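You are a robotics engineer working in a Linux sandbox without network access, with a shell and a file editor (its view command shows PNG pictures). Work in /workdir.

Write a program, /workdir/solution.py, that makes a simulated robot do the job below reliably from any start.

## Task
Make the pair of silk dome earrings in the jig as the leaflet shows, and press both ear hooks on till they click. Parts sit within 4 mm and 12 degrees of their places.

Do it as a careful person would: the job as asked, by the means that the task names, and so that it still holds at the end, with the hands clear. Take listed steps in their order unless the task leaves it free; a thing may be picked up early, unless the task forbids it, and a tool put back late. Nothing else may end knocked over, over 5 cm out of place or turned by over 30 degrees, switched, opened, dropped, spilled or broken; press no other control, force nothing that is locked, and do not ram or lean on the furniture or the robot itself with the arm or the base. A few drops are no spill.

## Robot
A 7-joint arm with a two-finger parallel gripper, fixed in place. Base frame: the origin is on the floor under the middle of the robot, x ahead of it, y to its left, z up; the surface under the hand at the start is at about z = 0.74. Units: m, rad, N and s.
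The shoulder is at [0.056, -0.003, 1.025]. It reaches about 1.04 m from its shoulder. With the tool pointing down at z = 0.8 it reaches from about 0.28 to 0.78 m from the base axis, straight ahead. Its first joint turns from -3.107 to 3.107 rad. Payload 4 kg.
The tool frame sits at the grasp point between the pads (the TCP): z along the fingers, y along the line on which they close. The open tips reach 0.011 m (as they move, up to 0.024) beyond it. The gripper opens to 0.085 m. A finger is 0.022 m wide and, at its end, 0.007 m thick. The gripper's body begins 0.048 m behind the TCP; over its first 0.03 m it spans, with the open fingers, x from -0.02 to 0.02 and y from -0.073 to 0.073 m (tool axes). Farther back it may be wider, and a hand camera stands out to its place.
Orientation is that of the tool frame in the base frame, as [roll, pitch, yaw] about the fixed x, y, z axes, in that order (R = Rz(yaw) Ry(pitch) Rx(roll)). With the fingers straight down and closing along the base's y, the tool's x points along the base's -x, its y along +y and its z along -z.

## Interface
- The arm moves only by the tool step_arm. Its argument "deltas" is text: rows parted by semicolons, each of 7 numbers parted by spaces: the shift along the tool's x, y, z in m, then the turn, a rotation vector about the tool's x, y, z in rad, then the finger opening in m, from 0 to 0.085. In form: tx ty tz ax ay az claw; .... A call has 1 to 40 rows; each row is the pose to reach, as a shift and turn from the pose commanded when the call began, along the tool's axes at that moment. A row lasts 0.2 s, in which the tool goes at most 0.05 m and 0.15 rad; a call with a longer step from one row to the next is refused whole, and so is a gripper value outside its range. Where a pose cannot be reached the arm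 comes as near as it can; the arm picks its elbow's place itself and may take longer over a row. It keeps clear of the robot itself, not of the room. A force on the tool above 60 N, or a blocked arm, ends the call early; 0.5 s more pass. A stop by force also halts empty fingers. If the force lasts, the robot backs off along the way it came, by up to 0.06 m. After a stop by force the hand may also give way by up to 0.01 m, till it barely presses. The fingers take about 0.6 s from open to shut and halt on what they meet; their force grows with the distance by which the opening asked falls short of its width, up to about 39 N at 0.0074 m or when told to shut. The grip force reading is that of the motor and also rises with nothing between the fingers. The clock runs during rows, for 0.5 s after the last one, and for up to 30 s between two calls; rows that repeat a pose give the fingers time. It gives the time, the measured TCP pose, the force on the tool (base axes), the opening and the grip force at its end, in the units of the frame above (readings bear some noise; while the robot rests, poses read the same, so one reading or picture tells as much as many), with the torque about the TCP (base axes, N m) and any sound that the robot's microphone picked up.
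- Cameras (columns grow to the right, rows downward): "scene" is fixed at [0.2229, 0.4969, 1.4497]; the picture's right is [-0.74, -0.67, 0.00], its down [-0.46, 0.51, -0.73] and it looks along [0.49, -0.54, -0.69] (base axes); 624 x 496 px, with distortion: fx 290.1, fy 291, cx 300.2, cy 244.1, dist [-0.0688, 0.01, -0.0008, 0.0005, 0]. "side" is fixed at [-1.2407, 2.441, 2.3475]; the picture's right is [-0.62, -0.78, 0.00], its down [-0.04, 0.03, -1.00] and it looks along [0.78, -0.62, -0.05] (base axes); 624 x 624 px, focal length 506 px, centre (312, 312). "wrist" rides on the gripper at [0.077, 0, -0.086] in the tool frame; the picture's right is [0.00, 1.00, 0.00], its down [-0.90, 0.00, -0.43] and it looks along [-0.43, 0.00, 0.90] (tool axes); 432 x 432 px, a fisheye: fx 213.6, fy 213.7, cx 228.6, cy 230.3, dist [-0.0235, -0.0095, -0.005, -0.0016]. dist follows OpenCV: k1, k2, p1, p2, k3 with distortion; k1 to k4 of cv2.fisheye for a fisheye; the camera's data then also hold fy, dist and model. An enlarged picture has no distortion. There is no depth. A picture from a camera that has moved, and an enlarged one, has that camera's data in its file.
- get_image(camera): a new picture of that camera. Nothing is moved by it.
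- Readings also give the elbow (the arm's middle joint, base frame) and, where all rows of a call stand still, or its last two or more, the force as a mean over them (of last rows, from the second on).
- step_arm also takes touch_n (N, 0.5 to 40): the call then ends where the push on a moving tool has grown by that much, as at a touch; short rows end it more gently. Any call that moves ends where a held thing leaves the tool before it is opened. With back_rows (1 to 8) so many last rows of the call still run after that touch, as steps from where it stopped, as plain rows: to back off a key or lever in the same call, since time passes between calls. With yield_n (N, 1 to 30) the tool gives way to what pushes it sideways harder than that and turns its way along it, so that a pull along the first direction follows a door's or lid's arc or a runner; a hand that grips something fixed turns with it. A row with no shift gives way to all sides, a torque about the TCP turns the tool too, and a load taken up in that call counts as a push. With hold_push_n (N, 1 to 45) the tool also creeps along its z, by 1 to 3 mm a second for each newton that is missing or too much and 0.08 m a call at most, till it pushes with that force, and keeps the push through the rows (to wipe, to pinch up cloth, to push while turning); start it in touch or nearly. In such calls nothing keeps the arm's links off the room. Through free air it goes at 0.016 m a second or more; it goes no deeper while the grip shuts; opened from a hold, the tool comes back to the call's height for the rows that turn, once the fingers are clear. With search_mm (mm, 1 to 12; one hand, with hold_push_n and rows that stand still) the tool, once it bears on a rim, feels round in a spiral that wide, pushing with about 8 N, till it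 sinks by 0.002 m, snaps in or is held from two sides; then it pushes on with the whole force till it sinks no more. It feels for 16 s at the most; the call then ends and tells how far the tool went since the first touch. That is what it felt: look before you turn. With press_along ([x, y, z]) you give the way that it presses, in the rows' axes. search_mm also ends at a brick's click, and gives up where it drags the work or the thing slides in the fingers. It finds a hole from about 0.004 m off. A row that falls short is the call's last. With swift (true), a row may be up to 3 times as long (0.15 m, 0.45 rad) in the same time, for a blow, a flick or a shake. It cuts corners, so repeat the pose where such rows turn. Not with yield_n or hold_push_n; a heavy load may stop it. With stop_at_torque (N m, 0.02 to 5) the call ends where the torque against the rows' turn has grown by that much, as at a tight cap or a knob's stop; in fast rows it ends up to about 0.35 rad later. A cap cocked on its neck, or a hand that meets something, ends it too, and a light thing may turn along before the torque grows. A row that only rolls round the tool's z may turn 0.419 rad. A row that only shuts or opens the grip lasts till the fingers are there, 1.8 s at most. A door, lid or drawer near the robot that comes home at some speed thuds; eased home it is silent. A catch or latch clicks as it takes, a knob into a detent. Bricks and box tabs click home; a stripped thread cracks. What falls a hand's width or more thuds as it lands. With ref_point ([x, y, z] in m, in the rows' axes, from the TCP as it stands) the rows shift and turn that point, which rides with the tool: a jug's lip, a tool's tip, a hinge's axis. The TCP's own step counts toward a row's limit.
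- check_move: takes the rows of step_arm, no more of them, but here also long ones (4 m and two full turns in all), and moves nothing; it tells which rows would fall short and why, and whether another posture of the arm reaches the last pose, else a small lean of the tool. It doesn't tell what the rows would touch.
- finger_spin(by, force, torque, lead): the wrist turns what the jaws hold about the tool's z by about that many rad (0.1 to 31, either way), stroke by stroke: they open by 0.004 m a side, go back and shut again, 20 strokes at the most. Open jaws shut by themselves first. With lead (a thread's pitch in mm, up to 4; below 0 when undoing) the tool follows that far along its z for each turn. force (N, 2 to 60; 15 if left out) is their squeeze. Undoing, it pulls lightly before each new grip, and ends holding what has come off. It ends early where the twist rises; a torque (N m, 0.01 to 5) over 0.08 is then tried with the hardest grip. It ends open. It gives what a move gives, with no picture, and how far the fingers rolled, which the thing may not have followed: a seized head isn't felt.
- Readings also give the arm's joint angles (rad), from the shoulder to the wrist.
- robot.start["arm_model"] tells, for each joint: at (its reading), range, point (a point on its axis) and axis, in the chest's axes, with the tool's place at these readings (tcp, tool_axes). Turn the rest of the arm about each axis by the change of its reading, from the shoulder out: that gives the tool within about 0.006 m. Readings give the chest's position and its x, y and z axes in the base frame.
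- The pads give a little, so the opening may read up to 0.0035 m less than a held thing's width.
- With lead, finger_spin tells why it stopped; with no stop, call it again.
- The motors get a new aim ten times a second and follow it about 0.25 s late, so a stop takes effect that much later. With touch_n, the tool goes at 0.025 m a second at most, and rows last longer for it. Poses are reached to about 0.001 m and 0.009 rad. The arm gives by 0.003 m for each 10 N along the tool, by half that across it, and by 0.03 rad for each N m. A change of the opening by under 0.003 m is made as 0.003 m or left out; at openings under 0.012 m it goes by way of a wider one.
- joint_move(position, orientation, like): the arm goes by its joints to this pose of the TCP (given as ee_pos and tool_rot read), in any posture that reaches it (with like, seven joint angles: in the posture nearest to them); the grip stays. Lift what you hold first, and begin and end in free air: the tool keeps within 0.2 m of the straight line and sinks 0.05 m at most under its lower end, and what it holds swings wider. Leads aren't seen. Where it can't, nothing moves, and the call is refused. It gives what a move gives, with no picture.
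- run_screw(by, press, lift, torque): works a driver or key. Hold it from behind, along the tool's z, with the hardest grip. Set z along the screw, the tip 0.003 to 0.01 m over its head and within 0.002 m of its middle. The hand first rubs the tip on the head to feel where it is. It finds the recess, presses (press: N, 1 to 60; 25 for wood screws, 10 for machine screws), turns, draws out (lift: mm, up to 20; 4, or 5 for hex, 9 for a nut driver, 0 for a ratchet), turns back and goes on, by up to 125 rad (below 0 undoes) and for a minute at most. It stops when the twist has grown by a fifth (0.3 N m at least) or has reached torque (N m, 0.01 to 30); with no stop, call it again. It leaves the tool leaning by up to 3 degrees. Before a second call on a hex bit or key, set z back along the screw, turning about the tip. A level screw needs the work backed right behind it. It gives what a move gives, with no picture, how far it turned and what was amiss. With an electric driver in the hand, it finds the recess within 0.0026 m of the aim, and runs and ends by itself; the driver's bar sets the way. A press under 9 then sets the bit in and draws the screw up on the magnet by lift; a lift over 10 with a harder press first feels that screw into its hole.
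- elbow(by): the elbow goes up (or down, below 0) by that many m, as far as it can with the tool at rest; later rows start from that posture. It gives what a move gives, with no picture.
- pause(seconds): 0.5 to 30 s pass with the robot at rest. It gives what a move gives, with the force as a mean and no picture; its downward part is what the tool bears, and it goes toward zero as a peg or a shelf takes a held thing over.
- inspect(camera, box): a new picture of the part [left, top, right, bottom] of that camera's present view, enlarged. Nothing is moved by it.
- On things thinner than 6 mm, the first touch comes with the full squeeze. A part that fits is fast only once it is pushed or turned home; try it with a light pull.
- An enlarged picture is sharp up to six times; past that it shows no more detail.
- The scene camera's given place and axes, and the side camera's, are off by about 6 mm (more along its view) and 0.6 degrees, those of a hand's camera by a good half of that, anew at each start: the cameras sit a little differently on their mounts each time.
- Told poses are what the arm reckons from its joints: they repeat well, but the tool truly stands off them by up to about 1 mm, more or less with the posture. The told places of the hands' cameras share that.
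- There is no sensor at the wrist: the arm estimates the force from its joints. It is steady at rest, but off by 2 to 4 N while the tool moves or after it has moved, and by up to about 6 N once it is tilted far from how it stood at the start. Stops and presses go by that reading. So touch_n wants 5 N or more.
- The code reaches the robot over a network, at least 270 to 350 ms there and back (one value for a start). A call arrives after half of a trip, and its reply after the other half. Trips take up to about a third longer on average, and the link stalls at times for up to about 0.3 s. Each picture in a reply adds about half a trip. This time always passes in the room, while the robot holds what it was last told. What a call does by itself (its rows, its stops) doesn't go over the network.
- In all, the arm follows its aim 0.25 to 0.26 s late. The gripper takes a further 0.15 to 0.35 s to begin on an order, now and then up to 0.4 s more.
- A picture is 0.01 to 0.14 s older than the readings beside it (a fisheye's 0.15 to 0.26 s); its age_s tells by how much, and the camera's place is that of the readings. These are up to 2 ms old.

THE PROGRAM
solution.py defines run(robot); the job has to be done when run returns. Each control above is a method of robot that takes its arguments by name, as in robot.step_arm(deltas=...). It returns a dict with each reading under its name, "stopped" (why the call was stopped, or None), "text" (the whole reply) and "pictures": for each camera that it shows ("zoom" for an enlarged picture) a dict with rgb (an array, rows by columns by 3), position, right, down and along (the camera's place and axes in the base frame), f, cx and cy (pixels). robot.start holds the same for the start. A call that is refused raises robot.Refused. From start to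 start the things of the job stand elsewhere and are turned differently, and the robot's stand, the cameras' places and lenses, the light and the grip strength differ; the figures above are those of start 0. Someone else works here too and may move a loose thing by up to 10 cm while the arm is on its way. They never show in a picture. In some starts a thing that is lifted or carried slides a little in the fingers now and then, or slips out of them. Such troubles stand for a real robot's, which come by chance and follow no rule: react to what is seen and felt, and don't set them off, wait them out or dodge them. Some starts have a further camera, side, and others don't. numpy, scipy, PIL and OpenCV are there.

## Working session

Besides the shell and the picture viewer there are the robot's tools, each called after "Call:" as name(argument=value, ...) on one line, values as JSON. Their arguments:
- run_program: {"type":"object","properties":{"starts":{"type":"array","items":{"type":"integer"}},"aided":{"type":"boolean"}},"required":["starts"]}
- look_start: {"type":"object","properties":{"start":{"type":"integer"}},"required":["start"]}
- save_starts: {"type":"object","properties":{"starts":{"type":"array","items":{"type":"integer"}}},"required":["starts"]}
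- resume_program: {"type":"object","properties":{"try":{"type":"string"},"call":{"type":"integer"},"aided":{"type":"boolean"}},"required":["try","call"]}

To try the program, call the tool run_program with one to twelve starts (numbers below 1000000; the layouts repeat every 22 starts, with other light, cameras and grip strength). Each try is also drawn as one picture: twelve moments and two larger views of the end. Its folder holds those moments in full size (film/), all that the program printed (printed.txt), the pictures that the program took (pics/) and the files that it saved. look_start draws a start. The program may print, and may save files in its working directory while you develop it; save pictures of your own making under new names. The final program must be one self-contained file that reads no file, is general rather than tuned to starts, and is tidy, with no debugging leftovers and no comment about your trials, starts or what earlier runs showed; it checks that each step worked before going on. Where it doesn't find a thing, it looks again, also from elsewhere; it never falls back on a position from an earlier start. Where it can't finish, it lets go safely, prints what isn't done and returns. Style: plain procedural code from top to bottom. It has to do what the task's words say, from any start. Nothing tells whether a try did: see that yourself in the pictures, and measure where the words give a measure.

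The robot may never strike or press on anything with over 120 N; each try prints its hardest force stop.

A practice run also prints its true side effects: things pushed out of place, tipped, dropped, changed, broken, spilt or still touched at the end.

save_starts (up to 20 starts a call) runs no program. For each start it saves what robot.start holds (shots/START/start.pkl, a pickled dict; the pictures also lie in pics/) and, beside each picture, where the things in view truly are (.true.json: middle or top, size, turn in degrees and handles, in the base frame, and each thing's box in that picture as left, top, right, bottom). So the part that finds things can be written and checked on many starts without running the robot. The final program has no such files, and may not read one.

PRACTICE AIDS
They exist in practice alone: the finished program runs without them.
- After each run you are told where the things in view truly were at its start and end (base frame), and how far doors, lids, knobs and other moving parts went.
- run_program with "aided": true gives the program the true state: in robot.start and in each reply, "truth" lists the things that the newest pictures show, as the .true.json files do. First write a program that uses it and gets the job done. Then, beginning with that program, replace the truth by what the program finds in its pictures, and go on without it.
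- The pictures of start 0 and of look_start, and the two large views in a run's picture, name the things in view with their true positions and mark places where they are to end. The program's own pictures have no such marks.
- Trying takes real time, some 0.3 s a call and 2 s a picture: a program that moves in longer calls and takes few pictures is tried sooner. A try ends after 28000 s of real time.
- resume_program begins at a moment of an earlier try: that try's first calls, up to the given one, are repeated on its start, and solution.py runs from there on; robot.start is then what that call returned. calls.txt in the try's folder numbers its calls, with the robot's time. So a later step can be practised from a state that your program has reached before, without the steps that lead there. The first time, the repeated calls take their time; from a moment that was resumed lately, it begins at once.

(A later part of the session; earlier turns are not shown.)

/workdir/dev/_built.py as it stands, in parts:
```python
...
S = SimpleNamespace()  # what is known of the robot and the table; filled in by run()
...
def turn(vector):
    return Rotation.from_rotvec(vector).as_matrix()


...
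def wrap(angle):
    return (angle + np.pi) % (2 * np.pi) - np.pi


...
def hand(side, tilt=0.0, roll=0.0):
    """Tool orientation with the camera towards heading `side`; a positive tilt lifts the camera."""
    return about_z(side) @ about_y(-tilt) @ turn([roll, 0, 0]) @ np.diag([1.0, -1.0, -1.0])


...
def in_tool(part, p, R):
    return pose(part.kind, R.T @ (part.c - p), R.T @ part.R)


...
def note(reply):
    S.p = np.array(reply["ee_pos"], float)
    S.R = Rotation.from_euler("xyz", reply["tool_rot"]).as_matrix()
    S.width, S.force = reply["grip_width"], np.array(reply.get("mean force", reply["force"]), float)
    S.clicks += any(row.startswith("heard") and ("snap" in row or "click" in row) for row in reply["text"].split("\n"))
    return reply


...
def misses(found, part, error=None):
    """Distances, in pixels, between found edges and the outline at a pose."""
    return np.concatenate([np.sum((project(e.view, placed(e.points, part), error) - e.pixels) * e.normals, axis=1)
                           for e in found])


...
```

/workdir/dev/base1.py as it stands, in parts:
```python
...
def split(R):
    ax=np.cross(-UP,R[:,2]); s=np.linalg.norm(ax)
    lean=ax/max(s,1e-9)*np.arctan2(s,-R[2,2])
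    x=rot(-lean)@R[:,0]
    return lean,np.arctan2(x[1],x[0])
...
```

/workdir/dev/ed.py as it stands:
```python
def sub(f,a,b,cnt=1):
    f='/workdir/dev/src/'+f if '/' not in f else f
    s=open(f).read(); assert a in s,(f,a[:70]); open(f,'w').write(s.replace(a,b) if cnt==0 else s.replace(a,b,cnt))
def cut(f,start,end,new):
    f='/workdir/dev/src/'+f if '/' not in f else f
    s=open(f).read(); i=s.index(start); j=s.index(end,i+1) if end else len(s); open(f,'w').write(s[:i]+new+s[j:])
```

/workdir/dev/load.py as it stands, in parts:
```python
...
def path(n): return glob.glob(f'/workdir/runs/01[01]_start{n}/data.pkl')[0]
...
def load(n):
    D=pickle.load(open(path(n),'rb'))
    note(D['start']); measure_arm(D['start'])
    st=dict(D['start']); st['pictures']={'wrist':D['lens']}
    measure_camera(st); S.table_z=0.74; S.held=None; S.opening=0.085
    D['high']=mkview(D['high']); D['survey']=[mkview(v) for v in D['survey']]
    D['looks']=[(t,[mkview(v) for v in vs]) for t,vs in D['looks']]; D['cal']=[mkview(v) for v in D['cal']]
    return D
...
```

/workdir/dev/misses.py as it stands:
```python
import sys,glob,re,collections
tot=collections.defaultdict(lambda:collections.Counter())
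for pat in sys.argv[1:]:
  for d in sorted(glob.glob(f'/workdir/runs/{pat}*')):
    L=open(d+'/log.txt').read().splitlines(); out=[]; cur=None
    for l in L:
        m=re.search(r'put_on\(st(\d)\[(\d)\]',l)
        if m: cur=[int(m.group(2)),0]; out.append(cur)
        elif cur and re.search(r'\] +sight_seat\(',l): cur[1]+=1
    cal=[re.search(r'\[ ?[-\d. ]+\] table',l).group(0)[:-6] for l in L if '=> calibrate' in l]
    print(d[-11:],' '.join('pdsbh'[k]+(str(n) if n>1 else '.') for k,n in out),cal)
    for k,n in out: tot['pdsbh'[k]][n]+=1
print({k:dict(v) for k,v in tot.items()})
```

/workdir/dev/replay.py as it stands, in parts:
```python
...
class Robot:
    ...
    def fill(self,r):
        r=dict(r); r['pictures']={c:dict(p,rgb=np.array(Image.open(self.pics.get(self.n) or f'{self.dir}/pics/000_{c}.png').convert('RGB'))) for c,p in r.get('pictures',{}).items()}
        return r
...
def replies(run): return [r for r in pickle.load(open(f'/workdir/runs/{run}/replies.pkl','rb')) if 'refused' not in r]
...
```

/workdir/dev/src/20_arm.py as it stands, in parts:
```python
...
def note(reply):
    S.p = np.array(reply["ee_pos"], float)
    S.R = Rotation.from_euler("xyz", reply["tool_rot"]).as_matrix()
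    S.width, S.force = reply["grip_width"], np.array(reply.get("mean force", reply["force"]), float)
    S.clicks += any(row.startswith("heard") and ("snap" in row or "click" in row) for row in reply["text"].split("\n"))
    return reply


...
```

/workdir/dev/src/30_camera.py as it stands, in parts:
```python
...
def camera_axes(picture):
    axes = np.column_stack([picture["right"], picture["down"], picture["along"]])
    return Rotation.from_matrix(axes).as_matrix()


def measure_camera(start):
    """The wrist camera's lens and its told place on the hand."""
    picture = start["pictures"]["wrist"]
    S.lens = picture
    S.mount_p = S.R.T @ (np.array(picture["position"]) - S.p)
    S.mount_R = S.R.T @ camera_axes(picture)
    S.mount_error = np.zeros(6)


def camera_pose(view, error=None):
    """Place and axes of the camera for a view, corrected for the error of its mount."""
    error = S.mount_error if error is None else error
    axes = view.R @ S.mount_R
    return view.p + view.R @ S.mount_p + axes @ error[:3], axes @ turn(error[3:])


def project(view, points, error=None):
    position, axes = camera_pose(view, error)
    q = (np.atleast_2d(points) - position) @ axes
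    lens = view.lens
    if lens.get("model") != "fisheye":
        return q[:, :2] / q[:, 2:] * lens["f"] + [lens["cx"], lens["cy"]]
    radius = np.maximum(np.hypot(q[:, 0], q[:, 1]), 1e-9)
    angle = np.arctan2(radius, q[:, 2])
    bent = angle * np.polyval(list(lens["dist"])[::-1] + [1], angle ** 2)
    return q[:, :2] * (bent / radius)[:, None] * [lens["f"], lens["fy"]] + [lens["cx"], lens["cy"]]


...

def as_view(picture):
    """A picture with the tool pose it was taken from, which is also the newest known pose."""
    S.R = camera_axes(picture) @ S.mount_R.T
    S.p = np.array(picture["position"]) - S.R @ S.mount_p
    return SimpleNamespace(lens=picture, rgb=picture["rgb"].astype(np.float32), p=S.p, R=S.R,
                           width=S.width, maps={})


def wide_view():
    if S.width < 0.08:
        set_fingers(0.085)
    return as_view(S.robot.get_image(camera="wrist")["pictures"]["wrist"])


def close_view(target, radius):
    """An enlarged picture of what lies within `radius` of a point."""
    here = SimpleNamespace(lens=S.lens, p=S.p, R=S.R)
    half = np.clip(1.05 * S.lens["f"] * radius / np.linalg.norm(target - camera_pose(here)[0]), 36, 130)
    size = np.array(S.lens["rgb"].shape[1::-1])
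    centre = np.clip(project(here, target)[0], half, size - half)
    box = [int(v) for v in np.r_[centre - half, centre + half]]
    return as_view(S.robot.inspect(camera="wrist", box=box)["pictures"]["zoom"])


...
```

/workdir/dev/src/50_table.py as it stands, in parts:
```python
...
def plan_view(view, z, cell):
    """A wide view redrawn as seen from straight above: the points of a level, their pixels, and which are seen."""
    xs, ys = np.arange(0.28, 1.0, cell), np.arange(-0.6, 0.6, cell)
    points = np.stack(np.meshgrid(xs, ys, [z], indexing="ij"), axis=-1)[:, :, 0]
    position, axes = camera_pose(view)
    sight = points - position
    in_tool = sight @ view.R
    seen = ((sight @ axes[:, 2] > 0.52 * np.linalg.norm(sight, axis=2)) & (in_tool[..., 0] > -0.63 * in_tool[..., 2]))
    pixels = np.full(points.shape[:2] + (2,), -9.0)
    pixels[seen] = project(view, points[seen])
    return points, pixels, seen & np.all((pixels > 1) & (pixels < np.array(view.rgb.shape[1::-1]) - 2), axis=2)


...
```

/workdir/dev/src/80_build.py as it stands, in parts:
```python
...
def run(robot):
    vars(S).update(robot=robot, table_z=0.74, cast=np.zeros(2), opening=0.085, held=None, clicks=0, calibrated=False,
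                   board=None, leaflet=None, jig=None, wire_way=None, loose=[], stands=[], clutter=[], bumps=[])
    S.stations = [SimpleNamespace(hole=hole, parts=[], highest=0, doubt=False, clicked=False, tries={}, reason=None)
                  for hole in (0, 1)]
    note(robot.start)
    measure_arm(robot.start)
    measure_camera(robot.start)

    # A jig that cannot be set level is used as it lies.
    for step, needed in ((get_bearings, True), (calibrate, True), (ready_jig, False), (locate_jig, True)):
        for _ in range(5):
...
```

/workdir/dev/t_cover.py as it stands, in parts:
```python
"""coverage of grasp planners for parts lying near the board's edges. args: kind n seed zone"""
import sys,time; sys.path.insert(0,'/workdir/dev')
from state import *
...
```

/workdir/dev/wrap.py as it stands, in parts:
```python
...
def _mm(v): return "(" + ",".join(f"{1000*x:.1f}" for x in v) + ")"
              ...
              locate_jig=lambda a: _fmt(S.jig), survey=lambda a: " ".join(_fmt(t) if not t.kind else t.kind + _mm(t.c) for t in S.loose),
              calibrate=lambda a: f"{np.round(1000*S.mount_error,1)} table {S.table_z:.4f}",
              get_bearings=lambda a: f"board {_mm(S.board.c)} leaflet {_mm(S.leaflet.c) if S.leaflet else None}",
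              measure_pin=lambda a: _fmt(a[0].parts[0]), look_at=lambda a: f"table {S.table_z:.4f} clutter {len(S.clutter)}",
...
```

```bash
cd /workdir; cat > /tmp/t.py <<'EOF'
import sys; sys.path.insert(0,'/workdir/dev')
from replay import *
from scipy.spatial.transform import Rotation as Ro
def ax(p): return Ro.from_matrix(np.column_stack([p['right'],p['down'],p['along']])).as_matrix()
for run in ('025_start35','025_start36','025_start37'):
    R=replies(run); r=R[0]; R0=Ro.from_euler('xyz',r['tool_rot']).as_matrix(); pic=r['pictures']['wrist']
    mp=R0.T@(np.array(pic['position'])-r['ee_pos']); mR=R0.T@ax(pic); D=[]
    for i in range(1,len(R)):
        if 'ee_pos' in R[i-1] and 'zoom' in R[i].get('pictures',{}):
            pic=R[i]['pictures']['zoom']; Rt=ax(pic)@mR.T; p=np.array(pic['position'])-Rt@mp
            Rr=Ro.from_euler('xyz',R[i-1]['tool_rot']).as_matrix()
            d=np.r_[1000*(p-R[i-1]['ee_pos']),1000*Ro.from_matrix(Rt@Rr.T).as_rotvec()]; D.append(d)
            if run.endswith('35') and 80<i<125: print(i,d,R[i-1]['grip_width'],R[i-1]['ee_pos'],R[i-1]['tool_rot'],'ee_pos' in R[i],pic.get('age_s'))
    D=np.array(D); print(run,D.mean(0),D.std(0))
print(R[85].keys(), R[89].keys(), R[89]['pictures']['zoom'])
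EOF
python /tmp/t.py
```

```text
81 [ 1.099  1.023  0.121  2.691 -0.645  1.024] 0.0235 [0.4718, 0.2665, 0.8337] [3.137, 0.0, 0.146] False 0.181
84 [ 1.174  0.558 -0.258  2.166 -0.606 -0.5  ] 0.0167 [0.4999, 0.2089, 0.8465] [-3.14, 0.0, 0.082] False 0.172
89 [ 1.317  0.559 -0.101  2.93  -1.79   0.139] 0.0079 [0.5009, 0.2096, 0.793] [3.142, 0.002, 0.082] False 0.166
94 [ 1.148  0.609 -0.182  1.957 -1.605 -0.068] 0.0079 [0.5156, 0.2205, 0.8175] [-3.14, 0.002, 0.091] False 0.161
96 [ 1.408  0.664  0.249  2.413 -1.158 -0.275] 0.0079 [0.5594, 0.0485, 0.8755] [-3.14, 0.002, 0.091] False 0.173
98 [ 1.41   0.743  0.232  3.232 -2.452  0.791] 0.0079 [0.5332, 0.1508, 0.8271] [-3.14, 0.011, 0.098] False 0.183
104 [ 1.253  0.804 -0.08   3.104 -1.283  0.387] 0.0079 [0.5155, 0.2219, 0.8175] [3.136, 0.011, 0.096] False 0.172
106 [ 1.447  0.415  0.046  1.936 -1.184 -0.415] 0.0079 [0.5581, 0.0485, 0.8751] [3.142, -0.002, 0.089] False 0.173
108 [ 1.162  0.674 -0.349  3.11  -1.541 -0.522] 0.0079 [0.5342, 0.1507, 0.8281] [-3.138, 0.009, 0.096] False 0.17
110 [ 1.173  0.606  0.136  1.7   -0.635 -1.127] 0.0079 [0.5335, 0.1511, 0.8273] [3.138, -0.08, 0.098] False 0.158
116 [ 1.141  0.797  0.023  3.482 -1.697  0.868] 0.0079 [0.4941, 0.2134, 0.8169] [-3.14, -0.071, 0.354] False 0.184
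118 [ 0.906  0.541 -0.037  3.08  -1.238  1.162] 0.0079 [0.5775, 0.0565, 0.8756] [-3.14, -0.071, 0.354] False 0.155
120 [ 1.312  0.972  0.25   3.206 -1.382  0.856] 0.0079 [0.5325, 0.1499, 0.8257] [-3.14, -0.071, 0.354] False 0.155
122 [ 1.049  0.789 -0.343  3.232 -0.259  0.343] 0.0079 [0.531, 0.1501, 0.8251] [3.135, -0.167, 0.356] False 0.16
025_start35 [ 0.97   0.542 -0.017  2.265 -0.918  0.192] [0.479 0.401 0.22  1.19  1.009 0.706]
025_start36 [-0.251 -0.693 -0.021  1.256 -0.879  0.847] [0.336 0.418 0.195 1.104 0.907 0.639]
025_start37 [ 0.905 -0.126 -0.103 -0.407 -0.658  0.13 ] [0.301 0.324 0.194 0.866 0.793 0.639]Traceback (most recent call last):
  File "/tmp/t.py", line 15, in <module>
    print(R[85].keys(), R[89].keys(), R[89]['pictures']['zoom'])
                                      ~~~~~~~~~~~~~~~~~^^^^^^^^
KeyError: 'zoom'
```

```bash
cd /workdir; cat > /tmp/t.py <<'EOF'
import sys,glob,os; sys.path.insert(0,'/workdir/dev')
from replay import *
from scipy.spatial.transform import Rotation as Ro
def ax(p): return Ro.from_matrix(np.column_stack([p['right'],p['down'],p['along']])).as_matrix()
for d in sorted(glob.glob('/workdir/runs/025*')+glob.glob('/workdir/runs/026*')):
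    run=os.path.basename(d); R=replies(run); r=R[0]; R0=Ro.from_euler('xyz',r['tool_rot']).as_matrix(); pic=r['pictures']['wrist']
    mp=R0.T@(np.array(pic['position'])-r['ee_pos']); mR=R0.T@ax(pic); A=[];B=[];C=[];P=[]
    for i in range(1,len(R)):
        if 'ee_pos' in R[i-1] and R[i].get('pictures') and 'ee_pos' not in R[i]:
            pic=list(R[i]['pictures'].values())[0]; Rt=ax(pic)@mR.T; p=np.array(pic['position'])-Rt@mp
            Rr=Ro.from_euler('xyz',R[i-1]['tool_rot']).as_matrix()
            A.append(np.c_[np.eye(3),Rt]); B.append(1000*(p-R[i-1]['ee_pos'])); C.append(1000*Ro.from_matrix(Rt@Rr.T).as_rotvec())
    A=np.vstack(A); out=[]
    for Y in (B,C):
        Y=np.concatenate(Y); x=np.linalg.lstsq(np.vstack([A,0.3*np.eye(6)]),np.r_[Y,np.zeros(6)],rcond=None)[0]; out+=[np.round(x,1),np.round((Y-A@x).reshape(-1,3).std(0),2)]
    print(run,'pos',out[0],out[1],'rot',out[2],out[3],'mp',np.round(1000*mp,1))
R=replies('025_start35'); print([ (k,v) for k,v in R[96].items() if k!='pictures']); print(R[95]['text']); print(list(R[95].get('pictures',{})))
EOF
python /tmp/t.py
```

```text
025_start34 pos [-0.3  0.3 -0.7 -0.2 -0.3 -0.5] [0.17 0.17 0.2 ] rot [ 0.  -1.9  1.   0.4  3.2  0.9] [0.69 0.66 0.66] mp [ 77.3   0.2 -85.4]
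025_start35 pos [ 0.6  0.2 -0.6  0.7 -0.3 -0.6] [0.16 0.17 0.18] rot [ 1.  -0.9 -1.   1.8  0.6 -1.2] [0.65 0.64 0.64] mp [ 76.1   0.2 -85.6]
025_start36 pos [-0.1 -0.5 -0.6 -0.3  0.4 -0.6] [0.18 0.17 0.18] rot [ 0.5 -0.9  0.5  1.3  0.2 -0.3] [0.65 0.65 0.6 ] mp [ 77.1  -0.5 -85.6]
025_start37 pos [ 0.6 -0.2 -0.6  0.5  0.1 -0.4] [0.18 0.17 0.18] rot [ 0.1 -0.3  1.1 -1.   0.2  0.9] [0.65 0.69 0.62] mp [ 76.  -0. -85.]
025_start38 pos [ 0.4 -0.3 -0.5  0.4  0.  -0.3] [0.15 0.15 0.17] rot [-0.6 -1.2 -0.4  0.3  0.4  0.9] [0.56 0.64 0.7 ] mp [ 76.4  -0.2 -85.9]
025_start39 pos [ 0.4 -0.  -0.5  0.2 -0.1 -0.4] [0.16 0.16 0.16] rot [ 0.9  0.5  0.6  1.5 -1.7  0.5] [0.57 0.55 0.66] mp [ 76.4  -0.  -86. ]
025_start40 pos [ 0.3  0.2 -0.5  0.2 -0.4 -0.5] [0.16 0.17 0.19] rot [-0.7  0.1 -1.6 -0.1  0.5 -0.8] [0.56 0.62 0.72] mp [ 76.7   0.3 -85.6]
025_start41 pos [ 0.3 -0.5 -0.1  0.3  0.5  0.2] [0.12 0.13 0.14] rot [-1.1 -0.7  0.1 -0.8  0.7 -0.3] [0.6  0.59 0.67] mp [ 76.5  -0.5 -85.6]
025_start42 pos [ 0.   0.4 -0.4  0.  -0.3 -0.4] [0.18 0.19 0.2 ] rot [ 0.2  0.2 -0.1  0.2 -0.4 -0. ] [0.89 0.76 1.21] mp [ 76.7   0.3 -85.7]
025_start43 pos [-0.1 -0.5 -0.6 -0.2  0.6 -0.5] [0.17 0.18 0.18] rot [ 0.1 -0.2 -0.5 -0.9 -0.6 -0.5] [0.65 0.7  0.63] mp [ 76.9  -0.5 -85.7]
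025_start56 pos [-0.2  0.6 -0.7 -0.2 -0.4 -0.7] [0.18 0.17 0.18] rot [ 1.6 -1.1 -1.   2.   1.7 -0.9] [0.61 0.65 0.71] mp [ 77.2   0.2 -85.3]
025_start62 pos [ 0.1  0.5 -0.5  0.2 -0.4 -1.1] [0.18 0.18 0.23] rot [ 1.2  2.4  0.  -0.4 -3.3  1. ] [0.69 0.62 0.66] mp [ 76.3   0.4 -85.4]
026_start35 pos [ 0.6  0.2 -0.3  0.8 -0.4 -0.3] [0.16 0.18 0.2 ] rot [ 1.2 -1.   0.4  1.7  0.6  0.2] [0.64 0.65 0.56] mp [ 76.1   0.2 -85.6]
026_start41 pos [ 0.4 -0.6 -0.5  0.4  0.5 -0.4] [0.16 0.18 0.18] rot [-1.3 -0.5 -0.2 -0.6  0.7 -0.3] [0.63 0.73 0.66] mp [ 76.5  -0.5 -85.6]
[('stopped', None), ('text', '4.51 times; it has an f, cx and cy of its own'), ('4.51 times; it has an f, cx and cy of its own', '')]
time: 184.3
ee_pos: [0.5594, 0.0485, 0.8755]
tool_rot: [-3.14, 0.002, 0.091]
force: [0.1, 0.9, 1.6]
mean force: [0.08, 0.75, 1.2]
moment: [0.04, 0.03, -0.15]
grip_width: 0.0079
grip_force: 22.7
joint angles: [0.061, 0.625, -0.052, 1.56, 0.035, 0.958, -0.033]
elbow: [0.3059, 0.0099, 1.3661]
joints allow a turn about the tool's z of: [3.84, -3.84]
chest position: [-0.0, 0.0001, 1.0248]
chest axes: [[1.0, 0.0, 0.0], [0.0, 1.0, 0.0], [0.0, 0.0, 1.0]]
[]
```

```bash
cd /workdir; grep -n "view\.p\b\|view\.R\b\|mount_p\|mount_R" dev/src/*.py dev/wrap.py dev/views.py | cut -c1-170; grep -l work_loose runs/*/log.txt; python - <<'EOF'
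import sys,re,glob; sys.path.insert(0,'dev')
from replay import *
for f in glob.glob('/workdir/runs/0[12]*/log.txt'):
    for l in open(f):
        if re.search(r'\] +work_loose\(',l):
            n=int(l[1:5]); run=f.split('/')[-2]
            try: R=replies(run)
            except: continue
            print(run,n,[(R[i].get('mean force') or R[i].get('force') or [0,0,None])[2] for i in range(n-7,min(n+8,len(R)))])
EOF
```

```text
dev/src/30_camera.py:13:    S.mount_p = S.R.T @ (np.array(picture["position"]) - S.p)
dev/src/30_camera.py:14:    S.mount_R = S.R.T @ camera_axes(picture)
dev/src/30_camera.py:21:    axes = view.R @ S.mount_R
dev/src/30_camera.py:22:    return view.p + view.R @ S.mount_p + axes @ error[:3], axes @ turn(error[3:])
dev/src/30_camera.py:51:    S.R = camera_axes(picture) @ S.mount_R.T
dev/src/30_camera.py:52:    S.p = np.array(picture["position"]) - S.R @ S.mount_p
dev/src/30_camera.py:79:            p = target - d * sight - R @ S.mount_p
dev/src/50_table.py:82:    in_tool = sight @ view.R
dev/src/60_find.py:38:            p = within_reach(S.board.c + S.board.R @ [ahead, left, 0.23] - R @ S.mount_p, R)
dev/src/70_handle.py:125:    view.p, view.R = np.zeros(3), np.eye(3)
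runs/016_start26/log.txt
runs/016_start4/log.txt
runs/016_start48/log.txt
runs/016_start70/log.txt
runs/018_start92/log.txt
runs/025_start62/log.txt
016_start4 52 [0.21, None, -0.4, 2.4, 1.1, 1.03, None, -9.92, -8.78, -9.5, -9.7, -7.7, -7.31, -7.24, -8.6]
016_start4 57 [1.03, None, -9.92, -8.78, -9.5, -9.7, -7.7, -7.31, -7.24, -8.6, 0.5, 0.2, 0.75, 1.23, -3.2]
016_start26 52 [-0.25, None, -0.1, 1.2, 1.1, 0.8, None, -9.19, -9.23, -8.4, -9.4, -9.3, -9.12, -9.07, -8.6]
016_start26 57 [0.8, None, -9.19, -9.23, -8.4, -9.4, -9.3, -9.12, -9.07, -8.6, 0.3, -0.1, 0.9, -0.74, -0.6]
025_start62 515 [-1.63, None, -1.8, -1.1, 5.0, 2.85, None, -3.51, -0.8, -2.5, -1.85, -2.7, -2.9, -2.26, -2.4]
016_start70 56 [-1.77, None, -0.2, -0.7, -0.4, -0.7, None, -8.48, -8.69, -8.5, -9.4, -9.9, -9.82, -9.78, -8.8]
016_start70 61 [-0.7, None, -8.48, -8.69, -8.5, -9.4, -9.9, -9.82, -9.78, -8.8, -1.1, -0.2, -0.13, -1.04, -1.3]
018_start92 522 [0.43, None, 0.8, 2.6, 2.3, 2.44, None, -4.68, -3.5, 1.0, 1.34, 0.64, -1.2, 1.9, 3.4]
016_start48 52 [-1.36, None, -0.1, 0.3, -1.3, -0.55, None, -8.64, 6.05, 3.5, 2.57]
```

```bash
cd /workdir; cat > /tmp/e.py <<'EOF'
import sys; sys.path.insert(0,'dev')
from ed import *
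cut('30_camera.py','def measure_camera(start):','def project(','''def measure_camera(start):
    """The wrist camera's lens and its told place on the hand."""
    S.lens = start["pictures"]["wrist"]
    S.mount_R = S.R.T @ camera_axes(S.lens)
    S.mount_error = np.zeros(6)
    S.sightings = [np.c_[0.3 * np.eye(3), np.zeros((3, 4))]]
    as_view(S.lens)


def camera_pose(view, error=None):
    """Place and axes of the camera for a view, corrected for the error of its mount."""
    error = S.mount_error if error is None else error
    return view.position + view.axes @ error[:3], view.axes @ turn(error[3:])


''')
cut('30_camera.py','def as_view(picture):','def wide_view','''def as_view(picture):
    """A picture with the camera's pose, from which the newest pose of the tool follows.

    The position readings are off by a constant. All pictures together tell that from the camera's place on the hand.
    """
    position, axes = np.array(picture["position"]), camera_axes(picture)
    S.R = axes @ S.mount_R.T
    S.sightings.append(np.c_[np.eye(3), S.R, position - S.reading])
    rows = np.vstack(S.sightings)
    S.reading_error, S.mount_p = np.linalg.lstsq(rows[:, :6], rows[:, 6], rcond=None)[0].reshape(2, 3)
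    S.p = position - S.R @ S.mount_p
    return SimpleNamespace(lens=picture, rgb=picture["rgb"].astype(np.float32), position=position, axes=axes, maps={})


''')
sub('30_camera.py','here = SimpleNamespace(lens=S.lens, p=S.p, R=S.R)','here = SimpleNamespace(lens=S.lens, position=S.p + S.R @ S.mount_p, axes=S.R @ S.mount_R)')
sub('50_table.py','in_tool = sight @ view.R\n','from_hand = sight @ view.axes @ S.mount_R.T\n')
sub('50_table.py','seen = ((sight @ axes[:, 2] > 0.52 * np.linalg.norm(sight, axis=2)) & (in_tool[..., 0] > -0.63 * in_tool[..., 2]))','seen = (sight @ axes[:, 2] > 0.52 * np.linalg.norm(sight, axis=2)) & (from_hand[..., 0] > -0.63 * from_hand[..., 2])')
sub('70_handle.py','view.p, view.R = np.zeros(3), np.eye(3)','view.position, view.axes = S.mount_p, S.mount_R')
sub('20_arm.py','''    S.p = np.array(reply["ee_pos"], float)
''','''    S.reading = np.array(reply["ee_pos"], float)
    S.p = S.reading + S.reading_error
''')
cut('80_build.py','    vars(S).update(robot=robot','    S.stations = [','''    vars(S).update(robot=robot, reading_error=np.zeros(3), opening=0.085, held=None, clicks=0, calibrated=False,
                   table_z=0.74, cast=np.zeros(2), board=None, leaflet=None, jig=None, wire_way=None,
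                   loose=[], stands=[], clutter=[], bumps=[])
''')
sub('/workdir/dev/wrap.py','table {S.table_z:.4f}",\n              get_b','table {S.table_z:.4f} off {_mm(S.reading_error)} mount {_mm(S.mount_p)} cast {np.round(S.cast,2)}",\n              get_b')
EOF
python /tmp/e.py; grep -n "view\.width\|\.width\b" dev/src/3*.py dev/src/4*.py dev/src/5*.py dev/src/6*.py; awk 'length>120 {print FILENAME":"FNR": "length}' dev/src/*.py; cat dev/views.py; dev/build.sh dev/x_long.py
```

```text
dev/src/30_camera.py:63:    if S.width < 0.08:
"""Rebuilds views from a run's saved pictures, for the current sources."""
import sys, json, re; sys.path.insert(0,'/workdir/dev')
from load import *
from replay import picmap
def setup(run):
    d=f'/workdir/runs/{run}'; n=int(run.split('start')[1])
    j=json.load(open(d+'/pics/000_wrist.json')); j['rgb']=np.array(Image.open(d+'/pics/000_wrist.png').convert('RGB'))
    if os.path.exists(d+'/replies.pkl'): st=pickle.load(open(d+'/replies.pkl','rb'))[0]
    else: st=pickle.load(open(f'/workdir/shots/{n}/start.pkl','rb'))
    st=dict(st); st['pictures']={'wrist':j}; note(st); measure_arm(st); measure_camera(st)
    vars(S).update(table_z=0.74, cast=np.zeros(2), opening=0.085, held=None, board=None, leaflet=None, jig=None, calibrated=True, loose=[], stands=[], clutter=[], bumps=[], stations=[])
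    S.map=picmap(run)
    m=re.search(r'calibrate -> None \[([^\]]*)\]',open(d+'/log.txt').read())
    if m: S.mount_error=np.array([float(x) for x in m.group(1).split()])/1000
    v=getview(min(S.map)); find_board(v); find_board(v); find_leaflet([v])
def getview(n):
    n=min(S.map,key=lambda k:abs(k-n)); j=json.load(open(S.map[n][:-3]+'json')); j['rgb']=np.array(Image.open(S.map[n]).convert('RGB')); return as_view(j)
unused globals: []
dups set() lines 2015
```

Call:
save_starts(starts=[200,201,202,203,204,205,206,207,208,209,210,211,212,213,214,215,216,217,218,219])

```text
shots/200: start.pkl, pics/000_scene.true.json, pics/000_wrist.true.json
shots/201: start.pkl, pics/000_scene.true.json, pics/000_wrist.true.json, pics/000_side.true.json
shots/202: start.pkl, pics/000_scene.true.json, pics/000_wrist.true.json
shots/203: start.pkl, pics/000_scene.true.json, pics/000_wrist.true.json, pics/000_side.true.json
shots/204: start.pkl, pics/000_scene.true.json, pics/000_wrist.true.json
shots/205: start.pkl, pics/000_scene.true.json, pics/000_wrist.true.json
shots/206: start.pkl, pics/000_scene.true.json, pics/000_wrist.true.json
shots/207: start.pkl, pics/000_scene.true.json, pics/000_wrist.true.json, pics/000_side.true.json
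shots/208: start.pkl, pics/000_scene.true.json, pics/000_wrist.true.json, pics/000_side.true.json
shots/209: start.pkl, pics/000_scene.true.json, pics/000_wrist.true.json
shots/210: start.pkl, pics/000_scene.true.json, pics/000_wrist.true.json, pics/000_side.true.json
shots/211: start.pkl, pics/000_scene.true.json, pics/000_wrist.true.json, pics/000_side.true.json
shots/212: start.pkl, pics/000_scene.true.json, pics/000_wrist.true.json, pics/000_side.true.json
shots/213: start.pkl, pics/000_scene.true.json, pics/000_wrist.true.json, pics/000_side.true.json
shots/214: start.pkl, pics/000_scene.true.json, pics/000_wrist.true.json, pics/000_side.true.json
shots/215: start.pkl, pics/000_scene.true.json, pics/000_wrist.true.json
shots/216: start.pkl, pics/000_scene.true.json, pics/000_wrist.true.json, pics/000_side.true.json
shots/217: start.pkl, pics/000_scene.true.json, pics/000_wrist.true.json, pics/000_side.true.json
shots/218: start.pkl, pics/000_scene.true.json, pics/000_wrist.true.json, pics/000_side.true.json
shots/219: start.pkl, pics/000_scene.true.json, pics/000_wrist.true.json
```

```bash
cd /workdir; ls shots | tr '\n' ' '; ls shots/200 shots/200/pics
```

```text
0 1 10 11 2 200 201 202 203 204 205 206 207 208 209 210 211 212 213 214 215 216 217 218 219 3 4 5 6 7 8 9 shots/200:
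pics
start.pkl

shots/200/pics:
000_scene.json
000_scene.png
000_scene.true.json
000_wrist.json
000_wrist.png
000_wrist.true.json
```

Call:
save_starts(starts=[220,221,222,223,224,225,226,227,228,229,230,231,232,233,234,235,236,237,238,239])

```text
shots/220: start.pkl, pics/000_scene.true.json, pics/000_wrist.true.json
shots/221: start.pkl, pics/000_scene.true.json, pics/000_wrist.true.json, pics/000_side.true.json
shots/222: start.pkl, pics/000_scene.true.json, pics/000_wrist.true.json, pics/000_side.true.json
shots/223: start.pkl, pics/000_scene.true.json, pics/000_wrist.true.json
shots/224: start.pkl, pics/000_scene.true.json, pics/000_wrist.true.json, pics/000_side.true.json
shots/225: start.pkl, pics/000_scene.true.json, pics/000_wrist.true.json, pics/000_side.true.json
shots/226: start.pkl, pics/000_scene.true.json, pics/000_wrist.true.json, pics/000_side.true.json
shots/227: start.pkl, pics/000_scene.true.json, pics/000_wrist.true.json
shots/228: start.pkl, pics/000_scene.true.json, pics/000_wrist.true.json
shots/229: start.pkl, pics/000_scene.true.json, pics/000_wrist.true.json, pics/000_side.true.json
shots/230: start.pkl, pics/000_scene.true.json, pics/000_wrist.true.json, pics/000_side.true.json
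shots/231: start.pkl, pics/000_scene.true.json, pics/000_wrist.true.json
shots/232: start.pkl, pics/000_scene.true.json, pics/000_wrist.true.json
shots/233: start.pkl, pics/000_scene.true.json, pics/000_wrist.true.json
shots/234: start.pkl, pics/000_scene.true.json, pics/000_wrist.true.json
shots/235: start.pkl, pics/000_scene.true.json, pics/000_wrist.true.json, pics/000_side.true.json
shots/236: start.pkl, pics/000_scene.true.json, pics/000_wrist.true.json
shots/237: start.pkl, pics/000_scene.true.json, pics/000_wrist.true.json, pics/000_side.true.json
shots/238: start.pkl, pics/000_scene.true.json, pics/000_wrist.true.json, pics/000_side.true.json
shots/239: start.pkl, pics/000_scene.true.json, pics/000_wrist.true.json, pics/000_side.true.json
```

Call:
save_starts(starts=[240,241,242,243,244,245,246,247,248,249,250,251,252,253,254,255,256,257,258,259])

```text
shots/240: start.pkl, pics/000_scene.true.json, pics/000_wrist.true.json, pics/000_side.true.json
shots/241: start.pkl, pics/000_scene.true.json, pics/000_wrist.true.json, pics/000_side.true.json
shots/242: start.pkl, pics/000_scene.true.json, pics/000_wrist.true.json
shots/243: start.pkl, pics/000_scene.true.json, pics/000_wrist.true.json, pics/000_side.true.json
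shots/244: start.pkl, pics/000_scene.true.json, pics/000_wrist.true.json
shots/245: start.pkl, pics/000_scene.true.json, pics/000_wrist.true.json, pics/000_side.true.json
shots/246: start.pkl, pics/000_scene.true.json, pics/000_wrist.true.json, pics/000_side.true.json
shots/247: start.pkl, pics/000_scene.true.json, pics/000_wrist.true.json, pics/000_side.true.json
shots/248: start.pkl, pics/000_scene.true.json, pics/000_wrist.true.json, pics/000_side.true.json
shots/249: start.pkl, pics/000_scene.true.json, pics/000_wrist.true.json, pics/000_side.true.json
shots/250: start.pkl, pics/000_scene.true.json, pics/000_wrist.true.json
shots/251: start.pkl, pics/000_scene.true.json, pics/000_wrist.true.json, pics/000_side.true.json
shots/252: start.pkl, pics/000_scene.true.json, pics/000_wrist.true.json, pics/000_side.true.json
shots/253: start.pkl, pics/000_scene.true.json, pics/000_wrist.true.json
shots/254: start.pkl, pics/000_scene.true.json, pics/000_wrist.true.json, pics/000_side.true.json
shots/255: start.pkl, pics/000_scene.true.json, pics/000_wrist.true.json, pics/000_side.true.json
shots/256: start.pkl, pics/000_scene.true.json, pics/000_wrist.true.json, pics/000_side.true.json
shots/257: start.pkl, pics/000_scene.true.json, pics/000_wrist.true.json, pics/000_side.true.json
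shots/258: start.pkl, pics/000_scene.true.json, pics/000_wrist.true.json, pics/000_side.true.json
shots/259: start.pkl, pics/000_scene.true.json, pics/000_wrist.true.json
```

Call:
save_starts(starts=[260,261,262,263,264,265,266,267,268,269,270,271,272,273,274,275,276,277,278,279])

```text
shots/260: start.pkl, pics/000_scene.true.json, pics/000_wrist.true.json, pics/000_side.true.json
shots/261: start.pkl, pics/000_scene.true.json, pics/000_wrist.true.json, pics/000_side.true.json
shots/262: start.pkl, pics/000_scene.true.json, pics/000_wrist.true.json
shots/263: start.pkl, pics/000_scene.true.json, pics/000_wrist.true.json
shots/264: start.pkl, pics/000_scene.true.json, pics/000_wrist.true.json, pics/000_side.true.json
shots/265: start.pkl, pics/000_scene.true.json, pics/000_wrist.true.json
shots/266: start.pkl, pics/000_scene.true.json, pics/000_wrist.true.json, pics/000_side.true.json
shots/267: start.pkl, pics/000_scene.true.json, pics/000_wrist.true.json
shots/268: start.pkl, pics/000_scene.true.json, pics/000_wrist.true.json, pics/000_side.true.json
shots/269: start.pkl, pics/000_scene.true.json, pics/000_wrist.true.json, pics/000_side.true.json
shots/270: start.pkl, pics/000_scene.true.json, pics/000_wrist.true.json
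shots/271: start.pkl, pics/000_scene.true.json, pics/000_wrist.true.json, pics/000_side.true.json
shots/272: start.pkl, pics/000_scene.true.json, pics/000_wrist.true.json
shots/273: start.pkl, pics/000_scene.true.json, pics/000_wrist.true.json, pics/000_side.true.json
shots/274: start.pkl, pics/000_scene.true.json, pics/000_wrist.true.json
shots/275: start.pkl, pics/000_scene.true.json, pics/000_wrist.true.json
shots/276: start.pkl, pics/000_scene.true.json, pics/000_wrist.true.json
shots/277: start.pkl, pics/000_scene.true.json, pics/000_wrist.true.json
shots/278: start.pkl, pics/000_scene.true.json, pics/000_wrist.true.json
shots/279: start.pkl, pics/000_scene.true.json, pics/000_wrist.true.json
```

Call:
save_starts(starts=[280,281,282,283,284,285,286,287,288,289,290,291,292,293,294,295,296,297,298,299])

```text
shots/280: start.pkl, pics/000_scene.true.json, pics/000_wrist.true.json
shots/281: start.pkl, pics/000_scene.true.json, pics/000_wrist.true.json
shots/282: start.pkl, pics/000_scene.true.json, pics/000_wrist.true.json
shots/283: start.pkl, pics/000_scene.true.json, pics/000_wrist.true.json, pics/000_side.true.json
shots/284: start.pkl, pics/000_scene.true.json, pics/000_wrist.true.json
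shots/285: start.pkl, pics/000_scene.true.json, pics/000_wrist.true.json
shots/286: start.pkl, pics/000_scene.true.json, pics/000_wrist.true.json
shots/287: start.pkl, pics/000_scene.true.json, pics/000_wrist.true.json, pics/000_side.true.json
shots/288: start.pkl, pics/000_scene.true.json, pics/000_wrist.true.json
shots/289: start.pkl, pics/000_scene.true.json, pics/000_wrist.true.json, pics/000_side.true.json
shots/290: start.pkl, pics/000_scene.true.json, pics/000_wrist.true.json
shots/291: start.pkl, pics/000_scene.true.json, pics/000_wrist.true.json, pics/000_side.true.json
shots/292: start.pkl, pics/000_scene.true.json, pics/000_wrist.true.json, pics/000_side.true.json
shots/293: start.pkl, pics/000_scene.true.json, pics/000_wrist.true.json
shots/294: start.pkl, pics/000_scene.true.json, pics/000_wrist.true.json, pics/000_side.true.json
shots/295: start.pkl, pics/000_scene.true.json, pics/000_wrist.true.json, pics/000_side.true.json
shots/296: start.pkl, pics/000_scene.true.json, pics/000_wrist.true.json, pics/000_side.true.json
shots/297: start.pkl, pics/000_scene.true.json, pics/000_wrist.true.json
shots/298: start.pkl, pics/000_scene.true.json, pics/000_wrist.true.json
shots/299: start.pkl, pics/000_scene.true.json, pics/000_wrist.true.json
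```

```bash
cd /workdir; cat > dev/light.py <<'EOF'
import glob,os,re,pickle,numpy as np,cv2
from PIL import Image,ImageDraw
items={}
for f in glob.glob('shots/*/pics/000_wrist.png'): items[int(f.split('/')[1])]=(f,False)
for f in sorted(glob.glob('runs/0[12]*/pics/000_wrist.png')):
    if int(f[5:8]) in (16,17,18,21,25) or int(f[5:8])>26: items[int(re.search(r'start(\d+)',f).group(1))]=(f,True)
rows=[]
for n,(f,ran) in items.items():
    a=np.array(Image.open(f).convert('RGB')).astype(np.float32); p=a[190:250,150:320]
    m=np.median(p.reshape(-1,3),axis=0); l=np.log(m+8)
    noise=np.median(np.abs(cv2.Laplacian(p[...,1],cv2.CV_32F)))
    g=np.log(a[...,1]+20); sharp=np.percentile(np.hypot(*np.gradient(g))[270:400,90:340],99)
    rows.append((n,ran,m[1],l[0]-l[1],l[1]-l[2],l[0]-2*l[1]+l[2],noise,sharp))
A=np.array(rows,float)
for k,name in enumerate(['bright','r/g','g/b','magenta','noise','sharp'],2):
    o=A[np.argsort(A[:,k])]; fm=lambda r:f"{int(r[0])}{'*' if r[1] else ''}:{r[k]:.2f}"
    print(name,'ran range',A[A[:,1]>0,k].min().round(2),A[A[:,1]>0,k].max().round(2),'| low',' '.join(map(fm,o[:5])),'| high',' '.join(map(fm,o[-5:])))
ns=sorted({int(r[0]) for k in range(2,8) for r in A[np.argsort(A[:,k])][[0,1,-2,-1]]})
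W=Image.new('RGB',(6*216,-(-len(ns)//6)*216))
for i,n in enumerate(ns):
    im=Image.open(items[n][0]).convert('RGB').resize((216,216)); ImageDraw.Draw(im).text((2,2),str(n),fill=(255,255,255)); W.paste(im,(i%6*216,i//6*216))
W.save('/tmp/a.png')
EOF
python dev/light.py; python - <<'EOF'
import pickle,glob,numpy as np
P=[pickle.load(open(f,'rb')) for f in glob.glob('/workdir/shots/*/start.pkl')]
for k in ('ee_pos','tool_rot','chest position','grip_width'): a=np.array([p[k] for p in P]); print(k,a.min(0),a.max(0))
for k in ('f','cx','cy'): a=np.array([p['pictures']['wrist'][k] for p in P]); print(k,a.min(0),a.max(0))
print({p['pictures']['wrist']['rgb'].shape for p in P},{p['pictures']['wrist'].get('model') for p in P})
EOF
```

```text
bright ran range 100.0 197.0 | low 24*:100.00 293:109.00 32*:115.00 200:115.00 56*:117.00 | high 21*:197.00 268:201.00 207:201.00 2:214.00 248:228.00
r/g ran range 0.04 0.26 | low 237:0.03 231:0.04 17*:0.04 4*:0.05 241:0.05 | high 277:0.25 211:0.25 298:0.25 23*:0.26 41*:0.26
g/b ran range 0.13 0.39 | low 4*:0.13 237:0.14 230:0.14 231:0.14 40*:0.14 | high 299:0.37 281:0.37 16*:0.39 41*:0.39 293:0.39
magenta ran range -0.23 -0.07 | low 248:-0.23 18*:-0.23 273:-0.21 2:-0.19 281:-0.19 | high 276:-0.05 262:-0.05 230:-0.05 220:-0.04 258:-0.01
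noise ran range 2.0 7.0 | low 256:2.00 233:2.00 278:2.00 213:2.00 202:2.00 | high 217:6.00 247:7.00 250:7.00 53*:7.00 267:8.00
sharp ran range 0.38 0.74 | low 33*:0.38 70*:0.40 206:0.40 9:0.40 297:0.40 | high 46*:0.72 267:0.73 12*:0.74 250:0.74 273:0.79
ee_pos [ 0.2792 -0.361   0.994 ] [0.5408 0.3905 1.1045]
tool_rot [-3.142 -0.005 -3.142] [3.142 0.004 3.142]
chest position [-2.0000e-04 -4.0000e-04  1.0246e+00] [3.0000e-04 3.0000e-04 1.0251e+00]
grip_width 0.085 0.0853
f 213.6 213.6
cx 228.6 228.6
cy 230.3 230.3
{(432, 432, 3)} {'fisheye'}
```

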